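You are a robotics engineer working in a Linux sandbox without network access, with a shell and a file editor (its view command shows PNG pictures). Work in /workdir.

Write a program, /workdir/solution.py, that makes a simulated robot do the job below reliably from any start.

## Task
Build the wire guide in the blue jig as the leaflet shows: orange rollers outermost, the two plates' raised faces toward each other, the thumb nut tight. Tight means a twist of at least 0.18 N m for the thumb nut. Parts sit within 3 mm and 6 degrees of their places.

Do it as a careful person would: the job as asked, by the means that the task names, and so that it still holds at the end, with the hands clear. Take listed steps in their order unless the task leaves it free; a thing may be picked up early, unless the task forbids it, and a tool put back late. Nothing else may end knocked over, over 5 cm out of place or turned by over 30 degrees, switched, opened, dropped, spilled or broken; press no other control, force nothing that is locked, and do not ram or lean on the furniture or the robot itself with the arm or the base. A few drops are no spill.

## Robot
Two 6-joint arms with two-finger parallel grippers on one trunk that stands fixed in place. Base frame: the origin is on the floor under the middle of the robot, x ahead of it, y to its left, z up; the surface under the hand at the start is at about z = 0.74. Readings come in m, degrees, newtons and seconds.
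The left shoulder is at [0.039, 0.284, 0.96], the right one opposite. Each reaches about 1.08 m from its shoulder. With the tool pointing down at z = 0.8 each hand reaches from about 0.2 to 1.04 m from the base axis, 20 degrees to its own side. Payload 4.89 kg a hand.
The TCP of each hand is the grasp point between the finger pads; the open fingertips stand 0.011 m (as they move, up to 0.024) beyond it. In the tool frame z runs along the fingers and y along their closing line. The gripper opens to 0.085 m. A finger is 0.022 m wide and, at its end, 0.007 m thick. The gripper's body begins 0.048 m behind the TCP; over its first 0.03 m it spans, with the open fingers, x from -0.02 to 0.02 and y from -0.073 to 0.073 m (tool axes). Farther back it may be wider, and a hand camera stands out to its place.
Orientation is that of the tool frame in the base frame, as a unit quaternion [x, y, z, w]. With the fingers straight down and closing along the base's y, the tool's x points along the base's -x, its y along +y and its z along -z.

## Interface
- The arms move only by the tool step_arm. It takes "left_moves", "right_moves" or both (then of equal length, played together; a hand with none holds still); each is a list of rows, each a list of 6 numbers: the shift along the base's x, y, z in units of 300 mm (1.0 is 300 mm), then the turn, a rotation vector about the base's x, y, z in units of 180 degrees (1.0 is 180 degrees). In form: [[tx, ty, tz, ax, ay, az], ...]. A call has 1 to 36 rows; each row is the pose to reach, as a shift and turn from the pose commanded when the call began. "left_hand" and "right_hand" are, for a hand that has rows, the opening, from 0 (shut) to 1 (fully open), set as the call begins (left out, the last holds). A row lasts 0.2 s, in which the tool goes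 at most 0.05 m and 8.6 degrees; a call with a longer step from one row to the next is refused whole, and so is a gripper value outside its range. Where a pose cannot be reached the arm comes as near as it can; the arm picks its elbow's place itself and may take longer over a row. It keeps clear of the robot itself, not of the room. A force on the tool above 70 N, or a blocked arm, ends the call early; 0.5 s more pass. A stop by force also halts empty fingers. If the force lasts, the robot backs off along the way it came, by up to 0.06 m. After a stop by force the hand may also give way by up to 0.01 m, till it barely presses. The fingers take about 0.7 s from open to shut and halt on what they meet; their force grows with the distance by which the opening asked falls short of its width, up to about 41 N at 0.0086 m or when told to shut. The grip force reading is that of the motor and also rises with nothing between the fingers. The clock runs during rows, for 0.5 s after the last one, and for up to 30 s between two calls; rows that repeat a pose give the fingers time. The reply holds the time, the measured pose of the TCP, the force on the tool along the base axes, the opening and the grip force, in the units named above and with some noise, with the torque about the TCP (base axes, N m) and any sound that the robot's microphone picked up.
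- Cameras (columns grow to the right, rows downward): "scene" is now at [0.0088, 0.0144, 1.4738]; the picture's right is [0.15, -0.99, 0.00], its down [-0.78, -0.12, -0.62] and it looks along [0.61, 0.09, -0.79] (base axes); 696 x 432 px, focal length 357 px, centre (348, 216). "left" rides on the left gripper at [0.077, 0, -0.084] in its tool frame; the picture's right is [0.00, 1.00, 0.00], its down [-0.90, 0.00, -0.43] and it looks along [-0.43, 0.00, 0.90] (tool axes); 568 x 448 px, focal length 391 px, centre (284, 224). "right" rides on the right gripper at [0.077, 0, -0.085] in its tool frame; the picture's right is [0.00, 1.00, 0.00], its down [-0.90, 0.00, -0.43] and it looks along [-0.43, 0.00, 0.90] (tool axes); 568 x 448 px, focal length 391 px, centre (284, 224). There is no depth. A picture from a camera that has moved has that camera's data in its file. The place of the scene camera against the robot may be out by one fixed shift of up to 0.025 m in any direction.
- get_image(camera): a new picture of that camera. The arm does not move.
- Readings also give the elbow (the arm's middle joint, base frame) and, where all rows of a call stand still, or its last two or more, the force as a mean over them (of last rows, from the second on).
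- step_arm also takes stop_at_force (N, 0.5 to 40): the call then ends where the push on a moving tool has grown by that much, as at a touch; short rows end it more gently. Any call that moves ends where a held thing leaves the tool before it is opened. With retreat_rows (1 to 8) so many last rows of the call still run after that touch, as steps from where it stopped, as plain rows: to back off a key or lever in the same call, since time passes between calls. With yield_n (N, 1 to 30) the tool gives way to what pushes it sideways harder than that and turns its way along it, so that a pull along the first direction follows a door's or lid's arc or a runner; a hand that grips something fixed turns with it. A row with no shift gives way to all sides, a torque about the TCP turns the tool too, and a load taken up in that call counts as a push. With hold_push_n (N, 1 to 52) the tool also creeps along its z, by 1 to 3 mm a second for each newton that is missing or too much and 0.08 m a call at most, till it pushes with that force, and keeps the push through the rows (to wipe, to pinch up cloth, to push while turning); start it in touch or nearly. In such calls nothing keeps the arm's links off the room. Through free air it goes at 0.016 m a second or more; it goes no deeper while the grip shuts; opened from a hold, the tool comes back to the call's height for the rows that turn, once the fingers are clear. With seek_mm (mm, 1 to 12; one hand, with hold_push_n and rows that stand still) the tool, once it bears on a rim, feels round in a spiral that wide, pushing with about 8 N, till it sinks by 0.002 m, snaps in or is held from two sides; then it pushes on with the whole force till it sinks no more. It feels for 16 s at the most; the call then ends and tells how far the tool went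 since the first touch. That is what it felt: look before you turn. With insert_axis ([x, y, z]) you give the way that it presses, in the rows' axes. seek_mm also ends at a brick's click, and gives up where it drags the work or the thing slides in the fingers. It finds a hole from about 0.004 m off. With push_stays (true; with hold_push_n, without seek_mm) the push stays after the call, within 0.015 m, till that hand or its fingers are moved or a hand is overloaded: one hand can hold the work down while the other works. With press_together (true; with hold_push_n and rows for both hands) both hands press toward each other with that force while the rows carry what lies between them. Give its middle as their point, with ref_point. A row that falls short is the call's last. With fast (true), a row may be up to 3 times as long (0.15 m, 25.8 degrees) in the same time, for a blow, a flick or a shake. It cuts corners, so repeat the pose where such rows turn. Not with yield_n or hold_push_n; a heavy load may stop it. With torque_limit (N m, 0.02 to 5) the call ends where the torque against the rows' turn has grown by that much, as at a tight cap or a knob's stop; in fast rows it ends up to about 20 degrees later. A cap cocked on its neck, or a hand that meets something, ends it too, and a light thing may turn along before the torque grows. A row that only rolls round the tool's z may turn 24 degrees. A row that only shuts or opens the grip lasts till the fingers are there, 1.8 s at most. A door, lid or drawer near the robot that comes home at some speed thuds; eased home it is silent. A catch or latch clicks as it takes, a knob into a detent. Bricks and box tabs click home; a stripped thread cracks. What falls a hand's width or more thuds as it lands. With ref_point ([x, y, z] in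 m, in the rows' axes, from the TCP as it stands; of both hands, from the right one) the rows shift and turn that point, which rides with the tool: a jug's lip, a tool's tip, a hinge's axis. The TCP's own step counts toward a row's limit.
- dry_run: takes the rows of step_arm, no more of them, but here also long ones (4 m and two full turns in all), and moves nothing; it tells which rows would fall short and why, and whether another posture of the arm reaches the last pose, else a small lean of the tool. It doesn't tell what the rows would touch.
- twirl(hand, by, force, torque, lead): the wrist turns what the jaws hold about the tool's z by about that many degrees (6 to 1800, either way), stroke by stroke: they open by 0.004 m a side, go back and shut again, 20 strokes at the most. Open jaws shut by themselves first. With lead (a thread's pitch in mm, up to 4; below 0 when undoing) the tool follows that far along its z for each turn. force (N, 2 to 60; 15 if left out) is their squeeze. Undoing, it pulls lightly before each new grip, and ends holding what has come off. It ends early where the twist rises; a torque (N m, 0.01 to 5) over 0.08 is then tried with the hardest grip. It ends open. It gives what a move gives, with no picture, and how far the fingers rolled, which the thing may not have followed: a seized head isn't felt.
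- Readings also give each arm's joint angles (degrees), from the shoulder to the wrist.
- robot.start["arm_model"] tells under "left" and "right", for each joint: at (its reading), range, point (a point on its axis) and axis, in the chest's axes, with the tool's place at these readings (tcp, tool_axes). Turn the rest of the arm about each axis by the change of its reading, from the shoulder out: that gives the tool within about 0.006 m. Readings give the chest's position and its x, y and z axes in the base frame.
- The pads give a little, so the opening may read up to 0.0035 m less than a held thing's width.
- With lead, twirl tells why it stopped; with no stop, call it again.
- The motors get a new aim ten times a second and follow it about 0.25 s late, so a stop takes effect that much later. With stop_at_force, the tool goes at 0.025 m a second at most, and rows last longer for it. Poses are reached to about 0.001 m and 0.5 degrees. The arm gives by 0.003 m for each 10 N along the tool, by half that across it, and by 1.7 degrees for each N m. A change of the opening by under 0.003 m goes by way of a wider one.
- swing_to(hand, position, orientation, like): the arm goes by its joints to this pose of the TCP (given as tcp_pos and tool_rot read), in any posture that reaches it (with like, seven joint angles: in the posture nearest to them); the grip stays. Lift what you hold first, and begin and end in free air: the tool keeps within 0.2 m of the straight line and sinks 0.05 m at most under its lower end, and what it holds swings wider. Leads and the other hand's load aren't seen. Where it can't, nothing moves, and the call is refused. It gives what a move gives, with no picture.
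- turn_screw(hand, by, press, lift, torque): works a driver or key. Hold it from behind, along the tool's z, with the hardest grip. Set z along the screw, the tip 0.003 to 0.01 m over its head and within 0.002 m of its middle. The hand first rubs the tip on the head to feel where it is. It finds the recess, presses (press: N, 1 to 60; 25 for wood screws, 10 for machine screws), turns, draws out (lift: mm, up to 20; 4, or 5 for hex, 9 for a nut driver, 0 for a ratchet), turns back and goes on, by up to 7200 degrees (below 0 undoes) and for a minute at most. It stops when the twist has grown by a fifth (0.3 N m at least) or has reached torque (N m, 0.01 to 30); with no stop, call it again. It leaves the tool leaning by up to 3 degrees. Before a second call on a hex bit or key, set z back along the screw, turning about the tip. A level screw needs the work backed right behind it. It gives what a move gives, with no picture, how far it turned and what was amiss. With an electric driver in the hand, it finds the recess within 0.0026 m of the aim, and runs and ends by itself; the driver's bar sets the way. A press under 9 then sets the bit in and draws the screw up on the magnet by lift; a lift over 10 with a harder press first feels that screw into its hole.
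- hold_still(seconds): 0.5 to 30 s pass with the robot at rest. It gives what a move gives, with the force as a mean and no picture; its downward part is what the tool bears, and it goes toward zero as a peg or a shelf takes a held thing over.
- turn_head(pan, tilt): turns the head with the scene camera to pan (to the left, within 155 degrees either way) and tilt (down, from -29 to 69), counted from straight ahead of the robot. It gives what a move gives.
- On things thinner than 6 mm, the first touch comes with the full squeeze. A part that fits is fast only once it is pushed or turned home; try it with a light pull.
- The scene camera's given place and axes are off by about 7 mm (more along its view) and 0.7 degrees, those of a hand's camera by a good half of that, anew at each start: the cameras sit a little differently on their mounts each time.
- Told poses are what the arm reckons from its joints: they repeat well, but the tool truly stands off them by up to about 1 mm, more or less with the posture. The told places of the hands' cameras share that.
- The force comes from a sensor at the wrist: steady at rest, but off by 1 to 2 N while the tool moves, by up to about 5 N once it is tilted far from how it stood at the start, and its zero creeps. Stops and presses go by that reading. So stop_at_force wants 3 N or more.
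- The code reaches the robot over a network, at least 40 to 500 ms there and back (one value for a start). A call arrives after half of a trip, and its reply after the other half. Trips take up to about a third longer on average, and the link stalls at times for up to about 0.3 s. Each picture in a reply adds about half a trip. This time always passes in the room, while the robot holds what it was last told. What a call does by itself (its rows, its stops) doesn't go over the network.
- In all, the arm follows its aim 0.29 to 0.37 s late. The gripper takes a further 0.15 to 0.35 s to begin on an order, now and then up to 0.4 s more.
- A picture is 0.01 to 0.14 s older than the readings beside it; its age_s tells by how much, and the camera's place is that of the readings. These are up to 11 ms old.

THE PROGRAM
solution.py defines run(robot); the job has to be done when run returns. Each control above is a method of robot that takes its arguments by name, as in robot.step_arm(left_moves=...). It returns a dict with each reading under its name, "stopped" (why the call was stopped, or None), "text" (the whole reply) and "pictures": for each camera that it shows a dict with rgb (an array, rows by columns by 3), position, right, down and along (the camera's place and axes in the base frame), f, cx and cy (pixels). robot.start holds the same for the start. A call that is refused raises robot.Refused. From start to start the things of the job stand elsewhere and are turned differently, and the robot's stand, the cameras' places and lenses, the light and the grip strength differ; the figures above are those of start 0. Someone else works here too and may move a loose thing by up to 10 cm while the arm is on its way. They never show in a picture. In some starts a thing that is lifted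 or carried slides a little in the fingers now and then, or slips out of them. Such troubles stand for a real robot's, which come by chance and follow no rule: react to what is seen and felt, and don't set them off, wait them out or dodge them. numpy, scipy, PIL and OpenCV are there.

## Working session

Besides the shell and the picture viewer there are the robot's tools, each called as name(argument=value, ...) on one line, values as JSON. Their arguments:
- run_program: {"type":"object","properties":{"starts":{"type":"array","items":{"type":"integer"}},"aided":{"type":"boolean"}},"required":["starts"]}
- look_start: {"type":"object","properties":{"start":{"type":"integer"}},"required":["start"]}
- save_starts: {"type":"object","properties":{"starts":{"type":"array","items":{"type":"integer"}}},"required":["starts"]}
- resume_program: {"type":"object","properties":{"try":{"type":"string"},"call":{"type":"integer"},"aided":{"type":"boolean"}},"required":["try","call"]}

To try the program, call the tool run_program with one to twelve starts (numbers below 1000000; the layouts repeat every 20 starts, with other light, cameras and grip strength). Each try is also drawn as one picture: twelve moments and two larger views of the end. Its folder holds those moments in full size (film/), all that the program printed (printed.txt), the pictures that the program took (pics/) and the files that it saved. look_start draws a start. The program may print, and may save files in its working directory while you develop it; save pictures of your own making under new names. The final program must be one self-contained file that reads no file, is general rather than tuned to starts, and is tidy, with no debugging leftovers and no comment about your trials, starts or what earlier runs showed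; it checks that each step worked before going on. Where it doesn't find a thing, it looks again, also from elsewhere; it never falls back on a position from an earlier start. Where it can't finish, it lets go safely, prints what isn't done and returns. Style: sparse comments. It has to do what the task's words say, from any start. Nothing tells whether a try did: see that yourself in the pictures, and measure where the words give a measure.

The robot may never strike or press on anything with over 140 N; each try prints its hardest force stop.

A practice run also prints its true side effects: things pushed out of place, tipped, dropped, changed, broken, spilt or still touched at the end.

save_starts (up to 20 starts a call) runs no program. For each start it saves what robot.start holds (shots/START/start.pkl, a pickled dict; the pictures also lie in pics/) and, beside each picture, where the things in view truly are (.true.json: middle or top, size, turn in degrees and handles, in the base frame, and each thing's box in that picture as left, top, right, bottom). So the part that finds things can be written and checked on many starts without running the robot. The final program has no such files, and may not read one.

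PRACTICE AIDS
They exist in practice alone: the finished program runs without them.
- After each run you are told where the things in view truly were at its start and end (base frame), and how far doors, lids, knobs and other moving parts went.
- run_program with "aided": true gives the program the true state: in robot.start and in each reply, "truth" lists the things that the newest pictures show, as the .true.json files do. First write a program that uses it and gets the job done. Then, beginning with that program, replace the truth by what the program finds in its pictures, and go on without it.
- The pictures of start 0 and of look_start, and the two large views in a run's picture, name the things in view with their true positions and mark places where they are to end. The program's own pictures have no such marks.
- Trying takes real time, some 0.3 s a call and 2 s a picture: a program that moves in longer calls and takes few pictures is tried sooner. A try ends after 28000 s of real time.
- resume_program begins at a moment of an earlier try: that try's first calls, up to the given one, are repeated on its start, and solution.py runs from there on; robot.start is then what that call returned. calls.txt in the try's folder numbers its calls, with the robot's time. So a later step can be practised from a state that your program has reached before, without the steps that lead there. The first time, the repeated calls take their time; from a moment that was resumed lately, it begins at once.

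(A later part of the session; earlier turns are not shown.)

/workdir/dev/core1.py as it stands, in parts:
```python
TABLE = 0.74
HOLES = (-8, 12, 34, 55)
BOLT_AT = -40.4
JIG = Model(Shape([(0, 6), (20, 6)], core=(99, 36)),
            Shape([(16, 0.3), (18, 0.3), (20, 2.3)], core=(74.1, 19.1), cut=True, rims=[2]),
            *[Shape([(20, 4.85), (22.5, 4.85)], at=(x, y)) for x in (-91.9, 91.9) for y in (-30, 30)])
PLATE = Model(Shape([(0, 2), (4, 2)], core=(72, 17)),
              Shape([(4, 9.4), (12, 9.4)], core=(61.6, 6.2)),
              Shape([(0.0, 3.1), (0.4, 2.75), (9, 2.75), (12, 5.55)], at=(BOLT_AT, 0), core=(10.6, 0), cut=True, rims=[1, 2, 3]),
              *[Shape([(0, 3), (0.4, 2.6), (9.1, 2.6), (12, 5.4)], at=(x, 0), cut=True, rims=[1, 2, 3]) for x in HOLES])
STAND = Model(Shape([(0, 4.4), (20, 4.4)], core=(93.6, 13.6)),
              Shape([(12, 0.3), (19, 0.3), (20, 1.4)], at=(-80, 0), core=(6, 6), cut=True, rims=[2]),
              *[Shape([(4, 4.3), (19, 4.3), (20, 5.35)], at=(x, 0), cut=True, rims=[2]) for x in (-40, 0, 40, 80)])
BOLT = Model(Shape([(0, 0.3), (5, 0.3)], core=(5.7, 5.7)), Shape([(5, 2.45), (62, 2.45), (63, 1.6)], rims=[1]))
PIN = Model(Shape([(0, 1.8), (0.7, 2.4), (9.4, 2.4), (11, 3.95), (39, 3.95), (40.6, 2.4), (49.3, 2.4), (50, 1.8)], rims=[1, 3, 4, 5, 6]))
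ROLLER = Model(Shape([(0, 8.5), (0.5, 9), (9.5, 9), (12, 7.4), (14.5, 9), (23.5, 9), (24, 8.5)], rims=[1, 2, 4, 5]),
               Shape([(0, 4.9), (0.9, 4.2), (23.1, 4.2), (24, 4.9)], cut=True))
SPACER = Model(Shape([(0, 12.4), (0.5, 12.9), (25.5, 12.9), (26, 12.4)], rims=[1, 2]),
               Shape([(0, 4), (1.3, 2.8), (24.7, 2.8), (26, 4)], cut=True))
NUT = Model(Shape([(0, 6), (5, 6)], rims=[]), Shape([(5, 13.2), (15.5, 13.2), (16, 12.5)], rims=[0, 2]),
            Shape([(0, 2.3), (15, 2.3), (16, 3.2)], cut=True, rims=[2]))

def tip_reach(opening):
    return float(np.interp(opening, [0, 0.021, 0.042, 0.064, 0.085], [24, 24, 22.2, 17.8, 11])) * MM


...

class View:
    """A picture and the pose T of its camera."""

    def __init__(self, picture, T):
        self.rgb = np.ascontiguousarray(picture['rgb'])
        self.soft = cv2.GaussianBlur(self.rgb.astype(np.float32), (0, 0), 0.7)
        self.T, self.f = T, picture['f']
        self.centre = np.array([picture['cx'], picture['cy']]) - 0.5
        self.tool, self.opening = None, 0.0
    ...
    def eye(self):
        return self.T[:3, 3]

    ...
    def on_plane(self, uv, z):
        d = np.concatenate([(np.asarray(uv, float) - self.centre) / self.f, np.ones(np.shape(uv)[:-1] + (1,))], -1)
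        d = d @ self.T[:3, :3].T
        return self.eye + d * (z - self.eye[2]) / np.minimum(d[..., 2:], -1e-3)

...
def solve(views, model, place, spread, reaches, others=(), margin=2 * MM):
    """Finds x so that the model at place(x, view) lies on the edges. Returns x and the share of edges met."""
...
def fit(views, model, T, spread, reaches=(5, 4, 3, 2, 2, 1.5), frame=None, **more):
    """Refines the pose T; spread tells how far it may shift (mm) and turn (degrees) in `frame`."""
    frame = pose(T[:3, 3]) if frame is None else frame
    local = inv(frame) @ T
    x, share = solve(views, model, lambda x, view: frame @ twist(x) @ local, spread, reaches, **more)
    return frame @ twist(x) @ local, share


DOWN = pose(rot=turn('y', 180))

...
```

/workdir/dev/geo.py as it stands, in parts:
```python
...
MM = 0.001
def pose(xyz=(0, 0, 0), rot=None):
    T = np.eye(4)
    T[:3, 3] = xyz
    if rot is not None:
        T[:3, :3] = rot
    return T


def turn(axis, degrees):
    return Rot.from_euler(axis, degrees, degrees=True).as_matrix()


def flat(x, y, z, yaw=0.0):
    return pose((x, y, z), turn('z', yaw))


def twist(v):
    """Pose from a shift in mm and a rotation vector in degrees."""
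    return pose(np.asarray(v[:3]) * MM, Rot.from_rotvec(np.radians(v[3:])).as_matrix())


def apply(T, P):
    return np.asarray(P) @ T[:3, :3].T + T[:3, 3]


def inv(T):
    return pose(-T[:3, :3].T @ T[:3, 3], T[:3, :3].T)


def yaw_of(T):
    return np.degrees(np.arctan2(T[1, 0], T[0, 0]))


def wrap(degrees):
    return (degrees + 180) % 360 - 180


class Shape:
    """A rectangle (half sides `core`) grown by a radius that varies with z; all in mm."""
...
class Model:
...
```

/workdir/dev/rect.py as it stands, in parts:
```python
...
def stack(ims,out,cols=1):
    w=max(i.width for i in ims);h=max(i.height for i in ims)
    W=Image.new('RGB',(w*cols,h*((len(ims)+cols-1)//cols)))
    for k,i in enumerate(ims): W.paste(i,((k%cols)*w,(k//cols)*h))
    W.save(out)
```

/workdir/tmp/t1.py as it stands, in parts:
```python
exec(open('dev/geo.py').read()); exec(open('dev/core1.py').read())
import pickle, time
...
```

View /workdir/tmp/m.png

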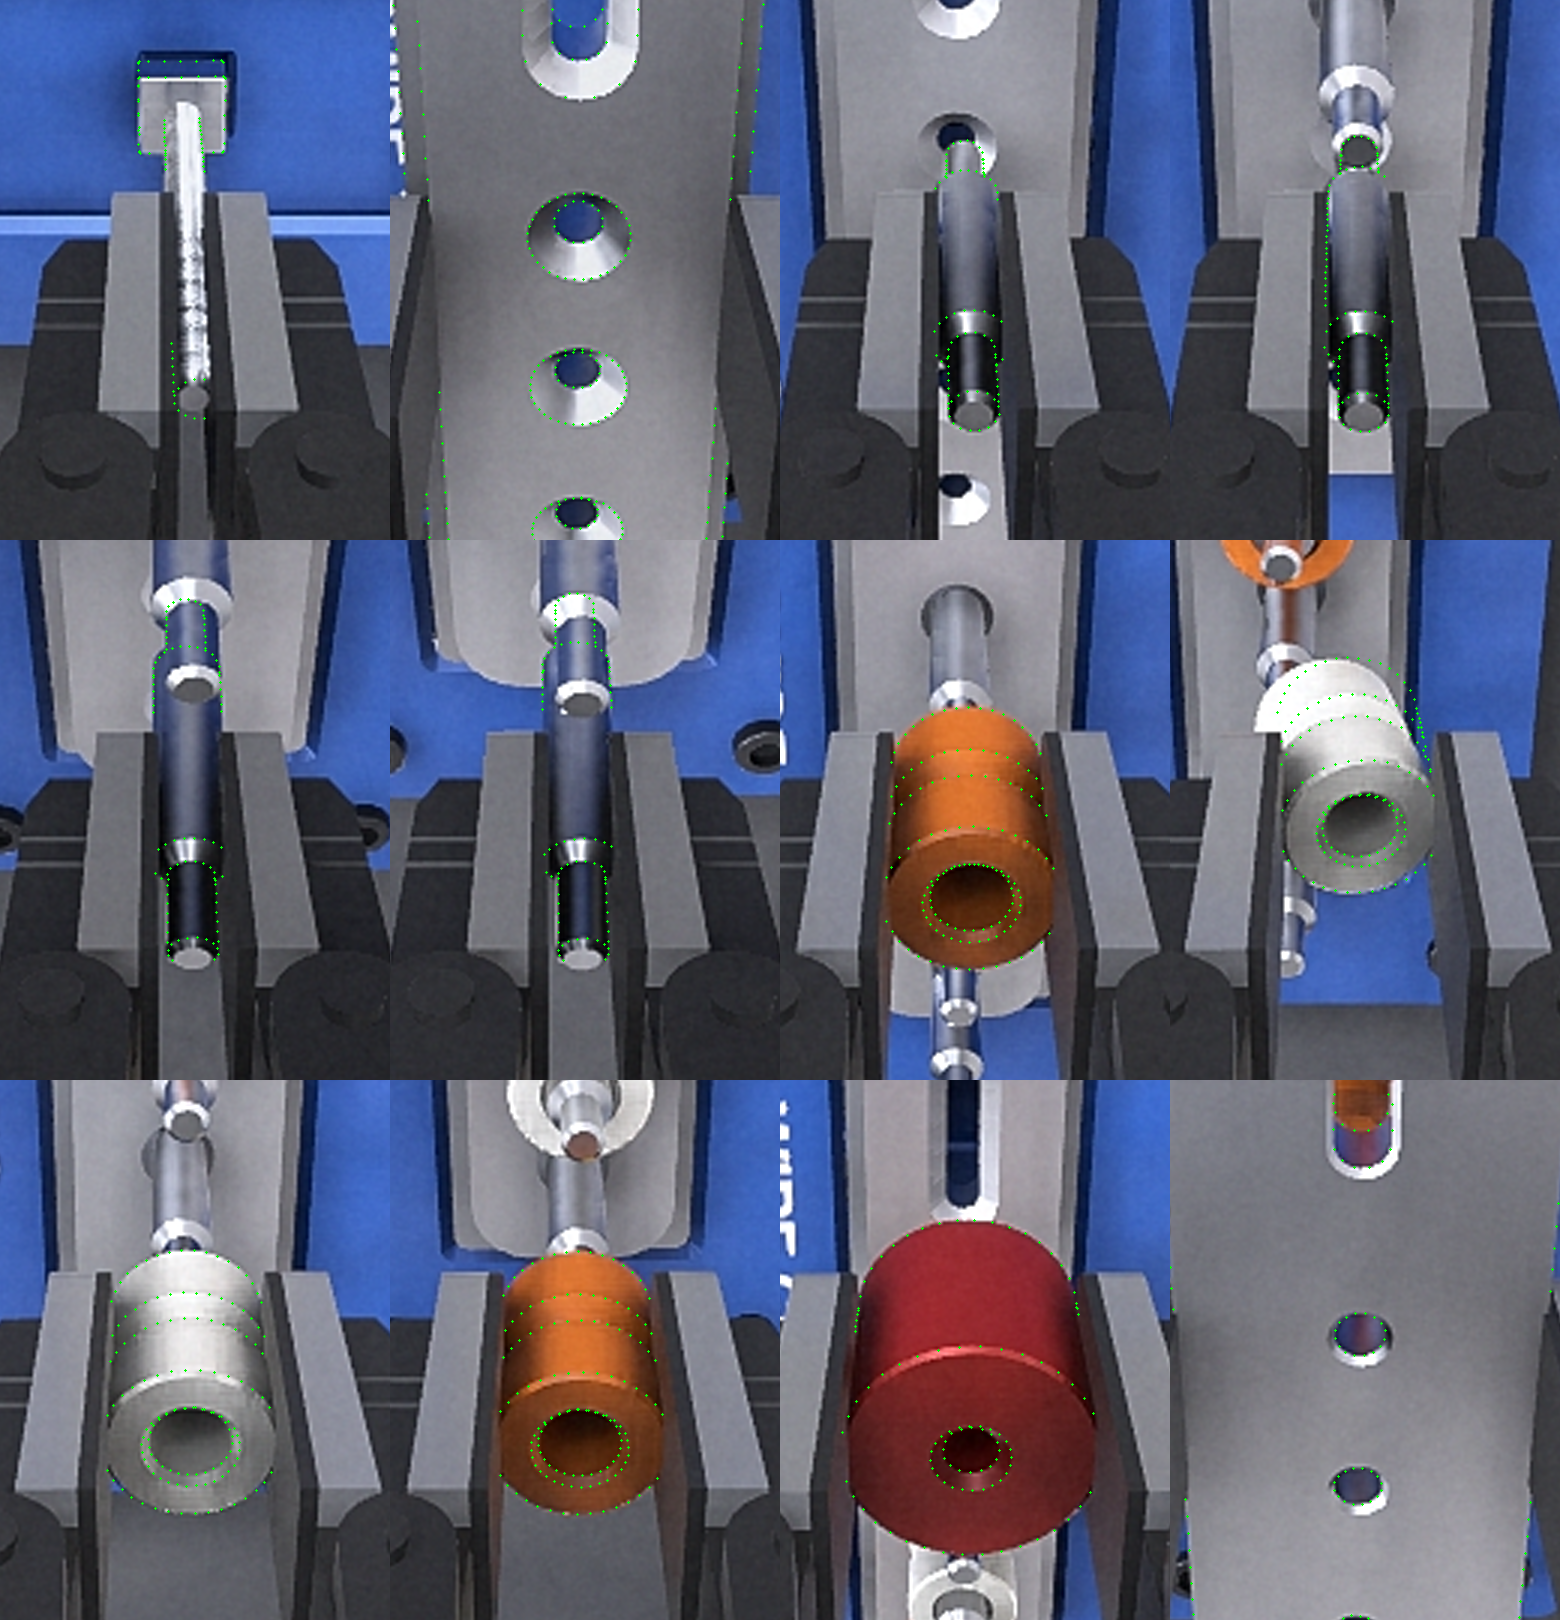

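```bash
cd /workdir; python3 - <<'E'
s=open('dev/core1.py').read()
a=s[:s.index('def tip_reach')]
b=s[s.index('class View'):s.index('DOWN = pose')]
open('dev/models.py','w').write(a)
open('dev/vision.py','w').write(b)
E
cat > dev/hand.py <<'E'
DOWN = pose(rot=turn('y', 180))


def hand_pose(xyz, yaw, lean=0.0):
    """Fingers down, the camera looking toward yaw; lean tips the fingers that way too."""
    return pose(xyz, turn('z', yaw) @ turn('y', -lean)) @ DOWN


def hand_yaw(T):
    return np.degrees(np.arctan2(-T[0, 1], T[1, 1]))


def raised(T, dz):
    return pose((0, 0, dz)) @ T


def camera_pose(picture):
    u, _, vt = np.linalg.svd(np.c_[picture['right'], picture['down'], picture['along']])
    return pose(picture['position'], u @ vt)


def tip_reach(opening):
    return float(np.interp(opening, [0, 0.021, 0.042, 0.064, 0.085], [24, 24, 22.2, 17.8, 11])) * MM


def finger_boxes(opening):
    """Boxes (x0, x1, y0, y1, z0, z1) round the fingers, in mm in the tool frame."""
    half, tip = opening / MM / 2, tip_reach(opening) / MM
    parts = [(11, half, half + 7.5, tip - 38, tip), (7, half + 7, half + 13, tip - 40, tip - 11),
             (19, half + 2, half + 20, -70, tip - 37), (14, half + 20, max(half + 36, 52), -70, tip - 41)]
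    return [(-x, x, *sorted((s * y0, s * y1)), z0, z1) for x, y0, y1, z0, z1 in parts for s in (-1, 1)]


def finger_model(opening):
    return Model(*[Shape([(z0, 0.01), (z1, 0.01)], at=(0, (y0 + y1) / 2), core=(x, (y1 - y0) / 2), rims=[])
                   for _, x, y0, y1, z0, z1 in finger_boxes(opening)])


def hand_points(opening):
    """Points on the gripper, its camera and the wrist."""
    boxes = finger_boxes(opening) + [(-20, 20, -70, 70, -78, -48), (-42, 42, -50, 50, -170, -78),
                                     (40, 105, -25, 25, -115, -62), (-55, 55, -55, 55, -300, -170)]
    points = []
    for box in boxes:
        step = 4 if box[5] > 0 else 7 if box[5] > -60 else 20
        axes = [np.linspace(a, b, int(np.ceil((b - a) / step)) + 1) for a, b in zip(box[::2], box[1::2])]
        P = np.stack(np.meshgrid(*axes), -1).reshape(-1, 3)
        points.append(P[((P == P.min(axis=0)) | (P == P.max(axis=0))).any(axis=1)])
    return np.vstack(points) * MM


def between(A, B, step):
    """Poses from A to B; the yaw takes the way that never passes 180 degrees."""
    ya, yb = hand_yaw(A), hand_yaw(B)
    Ra = turn('z', -ya) @ A[:3, :3]
    tip = Rot.from_matrix(turn('z', -yb) @ B[:3, :3] @ Ra.T).as_rotvec()
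    count = int(max(1, np.ceil(np.linalg.norm(B[:3, 3] - A[:3, 3]) / step),
                    np.ceil(np.hypot(yb - ya, np.degrees(np.linalg.norm(tip))) / 8)))
    return [pose(A[:3, 3] + s * (B[:3, 3] - A[:3, 3]), turn('z', ya + s * (yb - ya)) @ Rot.from_rotvec(s * tip).as_matrix() @ Ra)
            for s in np.arange(1, count + 1) / count]


class Hand:
    def __init__(self, robot, side):
        self.robot, self.side = robot, side
        self.read(robot.start)
        self.mount = inv(self.T) @ camera_pose(robot.start['pictures'][side])

    def read(self, reply):
        get = lambda name: reply[f'{self.side}_{name}']
        self.T = pose(get('tcp_pos'), Rot.from_quat(get('tool_rot')).as_matrix())
        self.force, self.opening = np.array(get('contact_force')), get('opening')
        self.reply = reply
        return reply['stopped']

    def rows(self, poses):
        turns = [Rot.from_matrix(T[:3, :3] @ self.T[:3, :3].T).as_rotvec() / np.pi for T in poses]
        shifts = [(T[:3, 3] - self.T[:3, 3]) / 0.3 for T in poses]
        return {f'{self.side}_moves': np.c_[shifts, turns].tolist()}

    def play(self, poses, opening=None, **options):
        if opening is not None:
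            options[f'{self.side}_hand'] = float(np.clip(opening / 0.085, 0, 1))
        return self.read(self.robot.step_arm(**self.rows(poses), **options))

    def move(self, *goals, step=0.045, opening=None, rest=0, **options):
        poses, at = [], self.T
        for goal in goals:
            poses += between(at, goal, step)
            at = goal
        poses += [at] * rest
        size = 36 if np.ptp([hand_yaw(T) for T in [self.T] + poses]) < 160 else 20
        for k in range(0, len(poses), size):
            stopped = self.play(poses[k:k + size], opening, **options)
            if stopped:
                return stopped
            opening = None
        return None

    def grip(self, opening):
        return self.play([self.T] * 3, opening)

    def look(self):
        view = View(self.robot.get_image(camera=self.side)['pictures'][self.side], self.T @ self.mount)
        view.tool, view.opening = self.T, self.opening
        return view
E
cat > dev/exp3.py <<'E'

import pickle, time
from scipy.spatial import ConvexHull
LOG = []
LEAFLET = Model(Shape([(0, 0.01), (1, 0.01)], core=(210, 96.5)), Shape([(264, 0.01), (265, 0.01)], at=(0, 93), core=(210, 3)))
MODELS = {'square head bolt': BOLT, 'rail plate': PLATE, 'axle pin': PIN, 'orange roller': ROLLER, 'white roller': ROLLER,
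          'spacer': SPACER, 'thumb nut': NUT, 'axle stand': STAND, 'jig': JIG, 'leaflet': LEAFLET}
HEIGHT = {'square head bolt': 63, 'rail plate': 12, 'axle pin': 50, 'orange roller': 24, 'white roller': 24, 'spacer': 26, 'thumb nut': 16, 'axle stand': 20, 'leaflet': 265}
GRIP = {'square head bolt': (4.9, 38), 'axle pin': (7.9, 24), 'orange roller': (18, 5), 'white roller': (18, 5), 'spacer': (25.8, 5), 'thumb nut': (26.4, 4), 'rail plate': (31.2, 5.5)}
FLIP = pose(rot=turn('x', 180))

class Thing:
    def __init__(self, kind, T):
        self.kind, self.T, self.model = kind, T, MODELS[kind]
    def faces(self):
        P = apply(self.T, self.model.points)
        return ConvexHull(np.vstack([P, np.c_[P[:, :2], np.full(len(P), TABLE - 0.01)]])).equations

def gaps(poses, points, things):
    out = np.full(len(poses), 1.0)
    for t in things:
        eq = t.faces()
        P = apply(t.T, t.model.points); lo, hi = P.min(axis=0) - 0.02, P.max(axis=0) + 0.02
        for k, T in enumerate(poses):
            Q = apply(T, points)
            Q = Q[np.all((Q[:, :2] > lo[:2]) & (Q < hi)[:, :2], axis=1) & (Q[:, 2] < hi[2])]
            if len(Q):
                out[k] = min(out[k], (Q @ eq[:, :3].T + eq[:, 3]).max(axis=1).min())
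    return np.minimum(out, 0.02)

def rep(h, tag):
    r = h.reply; s = h.side
    print(f"{r['t']:.1f} {tag}: pos {np.round(h.T[:3,3]*1000,1)} yaw {hand_yaw(h.T):.1f} F {r[s+'_contact_force']} op {h.opening*1000:.1f} stop {r['stopped']}", [l for l in r['text'].split('\n') if not any(l.startswith(k) for k in ('t:', 'left', 'right', 'chest', 'head', 'stopped'))])

class Lost(Exception): pass

def run(robot):
    try:
        main(robot)
    finally:
        pickle.dump(LOG, open('log.pkl', 'wb'))

def main(robot):
    L, R = Hand(robot, 'left'), Hand(robot, 'right')
    state = dict(truth=[])
    def look(tag, h=L, **kw):
        r = robot.get_image(camera=h.side); pic = r['pictures'][h.side]
        view = View(pic, h.T @ h.mount); view.tool, view.opening = h.T, h.opening
        LOG.append(dict(tag=tag, pic=pic, tool=h.T, opening=h.opening, mount=h.mount, truth=r.get('truth'), side=h.side, t=r['t'], **kw))
        state['truth'] = r.get('truth')
        return view
    def from_truth(t):
        h = HEIGHT[t['name']] * MM / 2
        tilt = t['tilt']
        T = flat(*t['centre'], t['yaw']) @ (FLIP if tilt > 135 else np.eye(4)) @ pose((0, 0, -h))
        th = Thing(t['name'], T); th.tilt = tilt
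        return th
    def update():
        for t in state['truth']:
            if t['name'] not in HEIGHT: print('unknown', t); continue
            n = from_truth(t)
            same = [o for o in things if o.kind == n.kind]
            d = [np.linalg.norm(o.T[:3, 3] - n.T[:3, 3]) for o in same]
            if d and min(d) < 0.004: continue
            full = {'axle pin': 4, 'rail plate': 2, 'orange roller': 2, 'white roller': 2}.get(n.kind, 1)
            if len(same) >= full:
                seen = [from_truth(u).T[:3, 3] for u in state['truth'] if u['name'] == n.kind]
                gone = [o for o in same if min(np.linalg.norm(o.T[:3, 3] - s) for s in seen) >= 0.004]
                if not gone: continue
                o = min(gone, key=lambda o: np.linalg.norm(o.T[:3, 3] - n.T[:3, 3]))
                print('   MOVED', n.kind, o.T[:3, 3].round(3), '->', t['centre'], t['tilt'], t['yaw'])
                o.T, o.tilt = n.T, n.tilt
            else:
                things.append(n)
    def travel(h, goal, held=None, opening=None, but=None, **kw):
        pts = hand_points(max(h.opening, opening or 0))
        if held is not None: pts = np.vstack([pts, apply(held, but.model.points)])
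        low = lambda T: T[2, 3] - apply(T, pts)[:, 2].min()
        z = max(h.T[2, 3], goal[2, 3], TABLE + 0.04 + max(low(h.T), low(goal)))
        obst = [t for t in things if t is not but]
        for k in range(30):
            A, B = raised(h.T, z - h.T[2, 3]), raised(goal, z - goal[2, 3])
            if gaps(between(A, B, 0.015), pts, obst).min() > 0.012: break
            z += 0.012
        way = [T for T, E in ((A, h.T), (B, goal)) if T[2, 3] - E[2, 3] > 0.001]
        return h.move(*way, goal, opening=opening, **kw)
    def reach(h, T):
        base = np.array([0.06, 0.42 if h.side == 'left' else -0.42])
        w = T[:3, 3] - 0.242 * T[:3, 2]
        return np.linalg.norm(w[:2] - base) < 0.905
    things = []
    R.move(raised(R.T, max(0, 1.05 - R.T[2, 3])), hand_pose((0.35, -0.6, 1.05), 0)); rep(R, 'park')
    L.move(raised(L.T, 1.05 - L.T[2, 3]))
    r = robot.dry_run(**L.rows([hand_pose((0.7, 0.1, 0.8), -30), hand_pose((1.0, -0.2, 0.8), -30)])); print({k: v for k, v in r.items() if k != 'truth'})
    r = robot.dry_run(**L.rows([hand_pose((0.7, 0.1, 0.8), -30)])); print({k: v for k, v in r.items() if k != 'truth'})
    for x, y, lean in [(0.6, 0.38, 10), (0.35, 0.38, 0), (0.35, 0.1, 0), (0.35, -0.18, 0), (0.6, -0.18, 10), (0.6, 0.1, 10)]:
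        L.move(hand_pose((x, y, 1.05), 0, lean), rest=1); rep(L, 'survey')
        v = look('survey'); update()
    rgb = v.soft
    blue = ((rgb[..., 2] - rgb[..., 0]) > 0.35 * rgb[..., 2]) & (rgb[..., 2] > 50)
    n, lab, st, cen = cv2.connectedComponentsWithStats(blue.astype(np.uint8))
    leaf = [t for t in things if t.kind == 'leaflet'][0]
    best = None
    for k in range(1, n):
        P = v.on_plane(np.argwhere(lab == k)[:, ::-1], TABLE + 0.015)[:, :2]
        if P[:, 0].mean() < leaf.T[0, 3] - 0.1 and (best is None or len(P) > len(best)): best = P
    c, sz, a = cv2.minAreaRect((best * 1000).astype(np.float32))
    a = a if sz[0] > sz[1] else a + 90
    jig = flat(c[0] * MM, c[1] * MM, TABLE, wrap(2 * (a + 90)) / 2 - 90); print('jig', c, sz, yaw_of(jig))
    J = Thing('jig', jig); things.append(J)
    views = []
    for yaw, lean in [(10, -15), (70, 0), (-45, 15), (-90, 0)]:
        travel(L, hand_pose((*jig[:2, 3], 0.85), yaw, lean), rest=1)
        views.append(look('cal'))
    def place(x, v):
        return v.T @ inv(v.tool @ L.mount @ twist(x[:6])) @ jig @ twist(x[6:])
    x, share = solve(views, JIG, place, [5, 5, 5, 1, 1, 1, 5, 5, 1, 0, 0, 2], (20, 16, 14, 12, 10, 8, 6, 4, 3, 2, 2, 1.5))
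    L.mount = L.mount @ twist(x[:6]); jig = jig @ twist(x[6:]); J.T = jig
    print(x.round(2), share, jig[:3, 3], yaw_of(jig))
    Z, jy = jig[2, 3], yaw_of(jig)
    built = []

    def grasp(h, t):
        width, tip = GRIP[t.kind]
        if t.T[2, 2] < 0: width, tip = 38, -9
        width *= MM
        if t.kind == 'rail plate': yaws = [wrap(yaw_of(t.T) + k) for k in (0, 180)]
        elif t.kind == 'square head bolt': yaws = [wrap(yaw_of(t.T) + k) for k in (0, 90, 180, 270)]
        else: yaws = list(range(-150, 130, 5))
        yaws = [y for y in yaws if -155 < y < 128]
        obst = [o for o in things if o is not t]
        for lean in ((0, 10, 18, 26) if t.kind in ('axle pin', 'square head bolt') else (0,)):
            for extra in (0.014, 0.008):
                Gs = [hand_pose(t.T[:3, 3] + (0, 0, tip * MM + tip_reach(width)), y, lean) for y in yaws]
                Gs = [G for G in Gs if reach(h, G)]
                if not Gs: continue
                g = gaps(Gs, hand_points(width + extra), obst)
                score = np.minimum(g, 0.007) / MM - np.array([abs(hand_yaw(G) - (-45 if h is L else 45)) for G in Gs]) / 100
                k = score.argmax()
                if g[k] > 0.002:
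                    print('   grasp', t.kind, round(hand_yaw(Gs[k])), lean, extra, 'gap', round(g[k] * 1000, 1))
                    return Gs[k], width, width + extra
        return None

    def pick(h, t, name):
        for attempt in range(4):
            plan = grasp(h, t)
            if plan is None: return None
            G, width, opening = plan
            before = t.T
            top = apply(t.T, t.model.points)[:, 2].max()
            up = top + 0.012 + tip_reach(opening) - G[2, 3]
            stand = [o for o in things if o.kind == 'axle stand'][0]
            on_stand = t.kind in ('axle pin', 'square head bolt')
            travel(h, raised(G, up + (0.02 if on_stand else 0.01)), opening=0.06, rest=1)
            v = look(name + ' find', h, T=t.T); update()
            if t.T is not before: continue
            if h is R: T2 = t.T
            elif on_stand:
                S, share = fit([v], STAND, pose((0, 0, Z - stand.T[2, 3])) @ stand.T, [3, 3, 0.5, 0, 0, 2])
                x = apply(inv(S), t.T[:3, 3])[0]
                T2 = S @ flat(round(x / 0.04) * 0.04, 0, 0.004 if t.kind == 'axle pin' else 0.012)
                print('   stand', share, S[:3, 3].round(4), yaw_of(S))
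            else:
                T2, share = fit([v], t.model, raised(t.T, Z - TABLE), [5, 5, 0.3, 0, 0, 3 * (t.kind == 'rail plate')])
                print('   found', np.round((T2[:3, 3] - t.T[:3, 3]) * 1000, 2), round(yaw_of(T2) - yaw_of(t.T), 2), share)
            G = T2 @ inv(t.T) @ G; t.T = T2
            h.move(raised(G, up), opening=opening, step=0.01, rest=1)
            stop = h.move(G, step=0.004, stop_at_force=6); rep(h, name + ' down')
            if stop:
                h.move(raised(G, up)); continue
            h.grip(0); rep(h, name + ' grip')
            if abs(h.opening - width) > 0.003:
                h.grip(opening); h.move(raised(G, up)); continue
            held = inv(h.T) @ t.T; held[1, 3] = 0
            stop = h.move(raised(h.T, 0.03), step=0.008); rep(h, name + ' lifted')
            look(name + ' lifted', h, held=held); show(h, t, held)
            if stop or h.opening < width - 0.003: raise Lost
            return held, width
        raise RuntimeError('pick')

    def show(h, t, held):
        c = apply(h.T @ held, (0, 0, HEIGHT[t.kind] * MM / 2))
        c2 = min([u for u in state['truth'] if u['name'] == t.kind] or [None], key=lambda u: u and np.linalg.norm(np.array(u['centre']) - c))
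        if c2: 
            d = (np.array(c2['centre']) - c) @ h.T[:3, :3] * 1000
            print('   in hand', d.round(1), 'tilt', c2['tilt'], 'SLID' if np.abs(d).max() > 1.6 else '')

    def put(name, kind, goal, entry, down=False):
        for attempt in range(3):
            ts = [t for t in things if t.kind == kind and t not in built and (t.tilt > 160 if down else t.tilt < 20 or (t.tilt > 160 and kind not in ('rail plate', 'thumb nut', 'square head bolt')))]
            if not ts: print('NONE LEFT', name); return False
            t = min(ts, key=lambda t: -t.T[1, 3])
            if t.tilt > 160 and not down: t.T = t.T @ pose((0, 0, HEIGHT[kind] * MM)) @ FLIP
            h = L
            try:
                got = pick(L, t, name)
                if got is None:
                    print('   relay'); h = R
                    travel(L, hand_pose((0.5, 0.45, 0.9), -20))
                    held, width = pick(R, t, name + ' relay')
                    spots = [hand_pose((x, y, Z + held[2, 3]), 45) for x in (0.55, 0.5, 0.45, 0.4) for y in (-0.1, -0.05, -0.15, 0, -0.2)]
                    P = spots[int(gaps(spots, np.vstack([hand_points(0.085), hand_points(0.03)]), [o for o in things if o is not t]).argmax())]
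                    stop = travel(R, raised(P, 0.006), held, but=t); rep(R, 'relay above')
                    if stop: raise Lost
                    R.move(raised(P, -0.004), step=0.002, stop_at_force=5); rep(R, 'relay down'); t.T = flat(*(R.T @ held)[:2, 3], TABLE)
                    R.grip(width + 0.014); travel(R, hand_pose((0.35, -0.6, 1.05), 0))
                    h = L
                    got = pick(L, t, name)
                held, width = got
                if kind == 'rail plate': P = goal @ inv(held)
                else:
                    Ps = [goal @ flat(0, 0, 0, a) @ inv(held) for a in np.arange(0, 360, 90 if 'bolt' in kind else 0.5)]
                    P = min(Ps, key=lambda P: abs(hand_yaw(P) - (0 if 'bolt' in kind else jy)))
                stop = travel(L, raised(P, entry + 0.008), held, but=t, rest=1); rep(L, name + ' above')
                look(name + ' above', held=held, goal=goal); show(L, t, held)
                if stop or L.opening < width - 0.003: raise Lost
            except Lost:
                print('LOST', name); rep(h, 'lost')
                h.move(raised(h.T, 0.08), opening=0.085); look(name + ' lost', h); update()
                h.move(raised(h.T, 1.05 - h.T[2, 3])); look(name + ' lost2', h); update()
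                if h is R: travel(R, hand_pose((0.35, -0.6, 1.05), 0))
                continue
            L.move(raised(P, entry + 0.002), step=0.003)
            if kind == 'thumb nut':
                L.move(raised(P, -0.006), step=0.002, stop_at_force=5); rep(L, 'nut on'); print('   short by', round((L.T[2, 3] - P[2, 3]) * 1000, 2))
                look('nut on', held=held); show(L, t, held)
                for k in range(6):
                    L.read(robot.twirl(hand='left', by=1800 if k else 360, force=15, torque=0.25, lead=0.8)); rep(L, 'twirl'); print(L.reply['text'])
                    look('nut twirl'); print([u for u in state['truth'] if 'nut' in u['name']])
                    if L.reply['stopped']: break
                L.grip(0.045); L.move(raised(L.T, 0.05)); look('nut done', goal=goal)
                return True
            stop = L.move(raised(P, -0.007), step=0.003, stop_at_force=12); rep(L, name + ' in')
            print('   short by', round((L.T[2, 3] - P[2, 3]) * 1000, 2), 'side', np.round((L.T[:2, 3] - P[:2, 3]) * 1000, 2))
            if L.T[2, 3] - P[2, 3] > 0.0015:
                look(name + ' jam', held=held); show(L, t, held)
                L.play([L.T] * 2, hold_push_n=12, seek_mm=3); rep(L, name + ' seek')
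                print('   short by', round((L.T[2, 3] - P[2, 3]) * 1000, 2), 'side', np.round((L.T[:2, 3] - P[:2, 3]) * 1000, 2))
            look(name + ' in', held=held, goal=goal); show(L, t, held)
            L.grip(width + 0.008)
            L.move(raised(L.T, 0.045), step=0.01, rest=1, opening=None); look(name + ' done', goal=goal)
            t.T = goal; built.append(t); update()
            return True
        return False

    at = lambda x, z: jig @ flat(x * MM, 0, z * MM)
    put('bolt', 'square head bolt', at(BOLT_AT, 11), 0.005)
    put('plate1', 'rail plate', at(0, 16), 0.058)
    for k in (3, 2, 1, 0): put(f'pin{k}', 'axle pin', at(HOLES[k], 16), 0.012)
    for k in (3, 2, 1, 0): put(f'roller{k}', 'orange roller' if k in (0, 3) else 'white roller', at(HOLES[k], 28), 0.038)
    put('spacer', 'spacer', at(BOLT_AT, 28), 0.046)
    put('plate2', 'rail plate', at(0, 66) @ FLIP, 0.020, down=True)
    put('nut', 'thumb nut', at(BOLT_AT, 74), 0.0)
E
cat dev/geo.py dev/models.py dev/vision.py dev/hand.py dev/exp3.py > solution.py; python3 -c "import solution"
```

```text
(no output)
```

run_program(starts=[1], aided=true)

```text
start 1: the program crashed; ended at 7 s after 6 calls; force stops 0; side effects: none; picture: runs/006_start1/film.png
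truly, at the start (base frame, m): square head bolt middle [0.735, -0.077, 0.783], turned -79.0 degrees; rail plate middle [0.573, 0.284, 0.746], turned 103.0 degrees; rail plate middle [0.684, 0.357, 0.746], turned -110.0 degrees; axle pin middle [0.742, -0.117, 0.769], turned -79.0 degrees; orange roller middle [0.82, -0.231, 0.752], turned -74.0 degrees; axle pin middle [0.749, -0.156, 0.769], turned -79.0 degrees; white roller middle [0.504, -0.143, 0.752], turned 103.0 degrees; axle pin middle [0.757, -0.195, 0.769], turned -79.0 degrees; white roller middle [0.676, -0.149, 0.752], turned -110.0 degrees; axle pin middle [0.764, -0.235, 0.769], turned -79.0 degrees; orange roller middle [0.782, 0.185, 0.752], turned -47.0 degrees; spacer middle [0.556, 0.146, 0.753], turned -18.0 degrees; thumb nut middle [0.449, 0.041, 0.748], turned -165.0 degrees; axle stand middle [0.749, -0.156, 0.75], turned -79.0 degrees; leaflet middle [0.941, 0.054, 0.873], turned -86.0 degrees
truly, at the end (base frame, m): rail plate middle [0.573, 0.284, 0.746], turned 103.0 degrees; rail plate middle [0.684, 0.357, 0.746], turned -110.0 degrees; orange roller middle [0.82, -0.231, 0.752], turned -74.0 degrees; white roller middle [0.504, -0.143, 0.752], turned 103.0 degrees; white roller middle [0.676, -0.149, 0.752], turned -110.0 degrees; orange roller middle [0.782, 0.185, 0.752], turned -47.0 degrees; spacer middle [0.556, 0.146, 0.753], turned -18.0 degrees; thumb nut middle [0.449, 0.041, 0.748], turned -165.0 degrees
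2.6 park: pos [ 349.9 -599.9 1049.6] yaw 0.0 F [0.2, 0.2, 0.3] op 85.2 stop None []
{'stopped': None, 'text': 'left hand would fall short: row 2 (row 2: joint 3 at its end (1 is at the shoulder); short by 0.208 m and 0.0 degrees; no clear posture reaches the last pose from here)', 'left hand would fall short': 'row 2 (row 2: joint 3 at its end (1 is at the shoulder); short by 0.208 m and 0.0 degrees; no clear posture reaches the last pose from here)', 'pictures': {}}
{'stopped': None, 'text': 'every row is in reach', 'every row is in reach': '', 'pictures': {}}
6.5 survey: pos [ 600.4  379.9 1050. ] yaw -0.2 F [0.3, 0.1, 0.0] op 85.2 stop None []
Traceback (most recent call last):
  File "solution.py", line 388, in run
    main(robot)
    ~~~~^^^^^^^
  File "solution.py", line 447, in main
    v = look('survey'); update()
  File "solution.py", line 398, in look
    LOG.append(dict(tag=tag, pic=pic, tool=h.T, opening=h.opening, mount=h.mount, truth=r.get('truth'), side=h.side, t=r['t'], **kw))
                                                                                                                       ~^^^^^
KeyError: 't'
```

```bash
cd /workdir; sed -i "s/side=h.side, t=r\['t'\], /side=h.side, /" dev/exp3.py; cat dev/geo.py dev/models.py dev/vision.py dev/hand.py dev/exp3.py > solution.py
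```

```text
(no output)
```

run_program(starts=[1], aided=true)

```text
start 1: the program ran to its end; ended at 556 s after 238 calls; force stops 0; side effects: none; picture: runs/007_start1/film.png
truly, at the start (base frame, m): square head bolt middle [0.735, -0.077, 0.783], turned -79.0 degrees; rail plate middle [0.573, 0.284, 0.746], turned 103.0 degrees; rail plate middle [0.684, 0.357, 0.746], turned -110.0 degrees; axle pin middle [0.742, -0.117, 0.769], turned -79.0 degrees; orange roller middle [0.82, -0.231, 0.752], turned -74.0 degrees; axle pin middle [0.749, -0.156, 0.769], turned -79.0 degrees; white roller middle [0.504, -0.143, 0.752], turned 103.0 degrees; axle pin middle [0.757, -0.195, 0.769], turned -79.0 degrees; white roller middle [0.676, -0.149, 0.752], turned -110.0 degrees; axle pin middle [0.764, -0.235, 0.769], turned -79.0 degrees; orange roller middle [0.782, 0.185, 0.752], turned -47.0 degrees; spacer middle [0.556, 0.146, 0.753], turned -18.0 degrees; thumb nut middle [0.449, 0.041, 0.748], turned -165.0 degrees; axle stand middle [0.749, -0.156, 0.75], turned -79.0 degrees; leaflet middle [0.941, 0.054, 0.873], turned -86.0 degrees
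truly, at the end (base frame, m): rail plate middle [0.66, 0.08, 0.762], turned -90.0 degrees; rail plate middle [0.66, 0.079, 0.8], turned -90.0 degrees; axle pin middle [0.66, 0.068, 0.781], turned -129.0 degrees; axle pin middle [0.66, 0.088, 0.781], turned -124.0 degrees; spacer middle [0.66, 0.12, 0.781], turned -61.0 degrees; thumb nut middle [0.66, 0.121, 0.814], turned 87.0 degrees; leaflet middle [0.941, 0.054, 0.873], turned -86.0 degrees; axle stand middle [0.749, -0.156, 0.75], turned -79.0 degrees
60.0
strokes: 3
[{'name': 'thumb nut', 'centre': [0.66, 0.12, 0.818], 'size': [0.027, 0.026, 0.016], 'yaw': 151.0, 'tilt': 0, 'foot_top_z': [0.81, 0.826]}]
479.1 twirl: pos [660.2 119.9 836.5] yaw -169.6 F [0.1, 0.0, -0.4] op 40.8 stop None ['fingers rolled: 980.0', 'strokes: 6']
t: 479.1
left_tcp_pos: [0.6602, 0.1199, 0.8365]
left_tool_rot: [0.996, 0.091, 0.001, -0.001]
left_contact_force: [0.1, 0.0, -0.4]
left_mean force: [0.14, 0.19, -0.45]
left_moment: [-0.02, 0.01, 0.01]
left_opening: 0.0408
left_gripper_force: 0.0
left_joint angles: [15.1, 34.5, 0.0, 91.8, 126.4, 90.1, -154.6]
left_elbow: [0.291, 0.351, 1.31]
right_tcp_pos: [0.3502, -0.5998, 1.0502]
right_tool_rot: [-0.001, 1.0, 0.001, -0.001]
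right_contact_force: [0.1, 0.3, 0.0]
right_mean force: [-0.1, 0.17, 0.02]
right_moment: [-0.05, 0.0, 0.0]
right_opening: 0.0319
right_gripper_force: 0.1
right_joint angles: [-54.9, -24.1, 0.0, 122.2, 98.0, 90.0, -55.0]
right_elbow: [-0.034, -0.274, 1.348]
chest position: [0.0, 0.0001, 0.9601]
chest axes: [[1.0, 0.0, 0.0], [0.0, 1.0, 0.0], [0.0, 0.0, 1.0]]
head pan, tilt: [10.5, 51.1]
fingers rolled: 980.0
strokes: 6
[{'name': 'thumb nut', 'centre': [0.66, 0.121, 0.816], 'size': [0.027, 0.026, 0.016], 'yaw': -103.0, 'tilt': 0, 'foot_top_z': [0.808, 0.824]}]
552.3 twirl: pos [659.7 120.1 835.8] yaw -128.8 F [-0.1, 0.4, -0.4] op 40.4 stop the twist at the wrist rose to the torque asked for ['fingers rolled: 867.0', 'strokes: 7']
t: 552.3
left_tcp_pos: [0.6597, 0.1201, 0.8358]
left_tool_rot: [0.902, 0.432, -0.003, 0.002]
left_contact_force: [-0.1, 0.4, -0.4]
left_mean force: [-0.13, 0.38, -0.26]
left_moment: [-0.07, 0.0, -0.01]
left_opening: 0.0404
left_gripper_force: 0.0
left_joint angles: [14.9, 34.6, 0.0, 91.7, 126.1, 89.6, -113.9]
left_elbow: [0.291, 0.351, 1.31]
right_tcp_pos: [0.3503, -0.5998, 1.0502]
right_tool_rot: [-0.001, 1.0, 0.001, -0.001]
right_contact_force: [0.2, 0.1, 0.1]
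right_mean force: [0.0, 0.13, -0.06]
right_moment: [-0.04, 0.01, -0.01]
right_opening: 0.0319
right_gripper_force: 0.0
right_joint angles: [-54.9, -24.1, 0.0, 122.2, 98.0, 90.0, -55.0]
right_elbow: [-0.034, -0.274, 1.348]
chest position: [0.0, 0.0001, 0.9601]
chest axes: [[1.0, 0.0, 0.0], [0.0, 1.0, 0.0], [0.0, 0.0, 1.0]]
head pan, tilt: [10.5, 51.1]
fingers rolled: 867.0
strokes: 7
stopped: the twist at the wrist rose to the torque asked for
[{'name': 'thumb nut', 'centre': [0.66, 0.121, 0.814], 'size': [0.027, 0.026, 0.016], 'yaw': 87.0, 'tilt': 0, 'foot_top_z': [0.806, 0.822]}]
```

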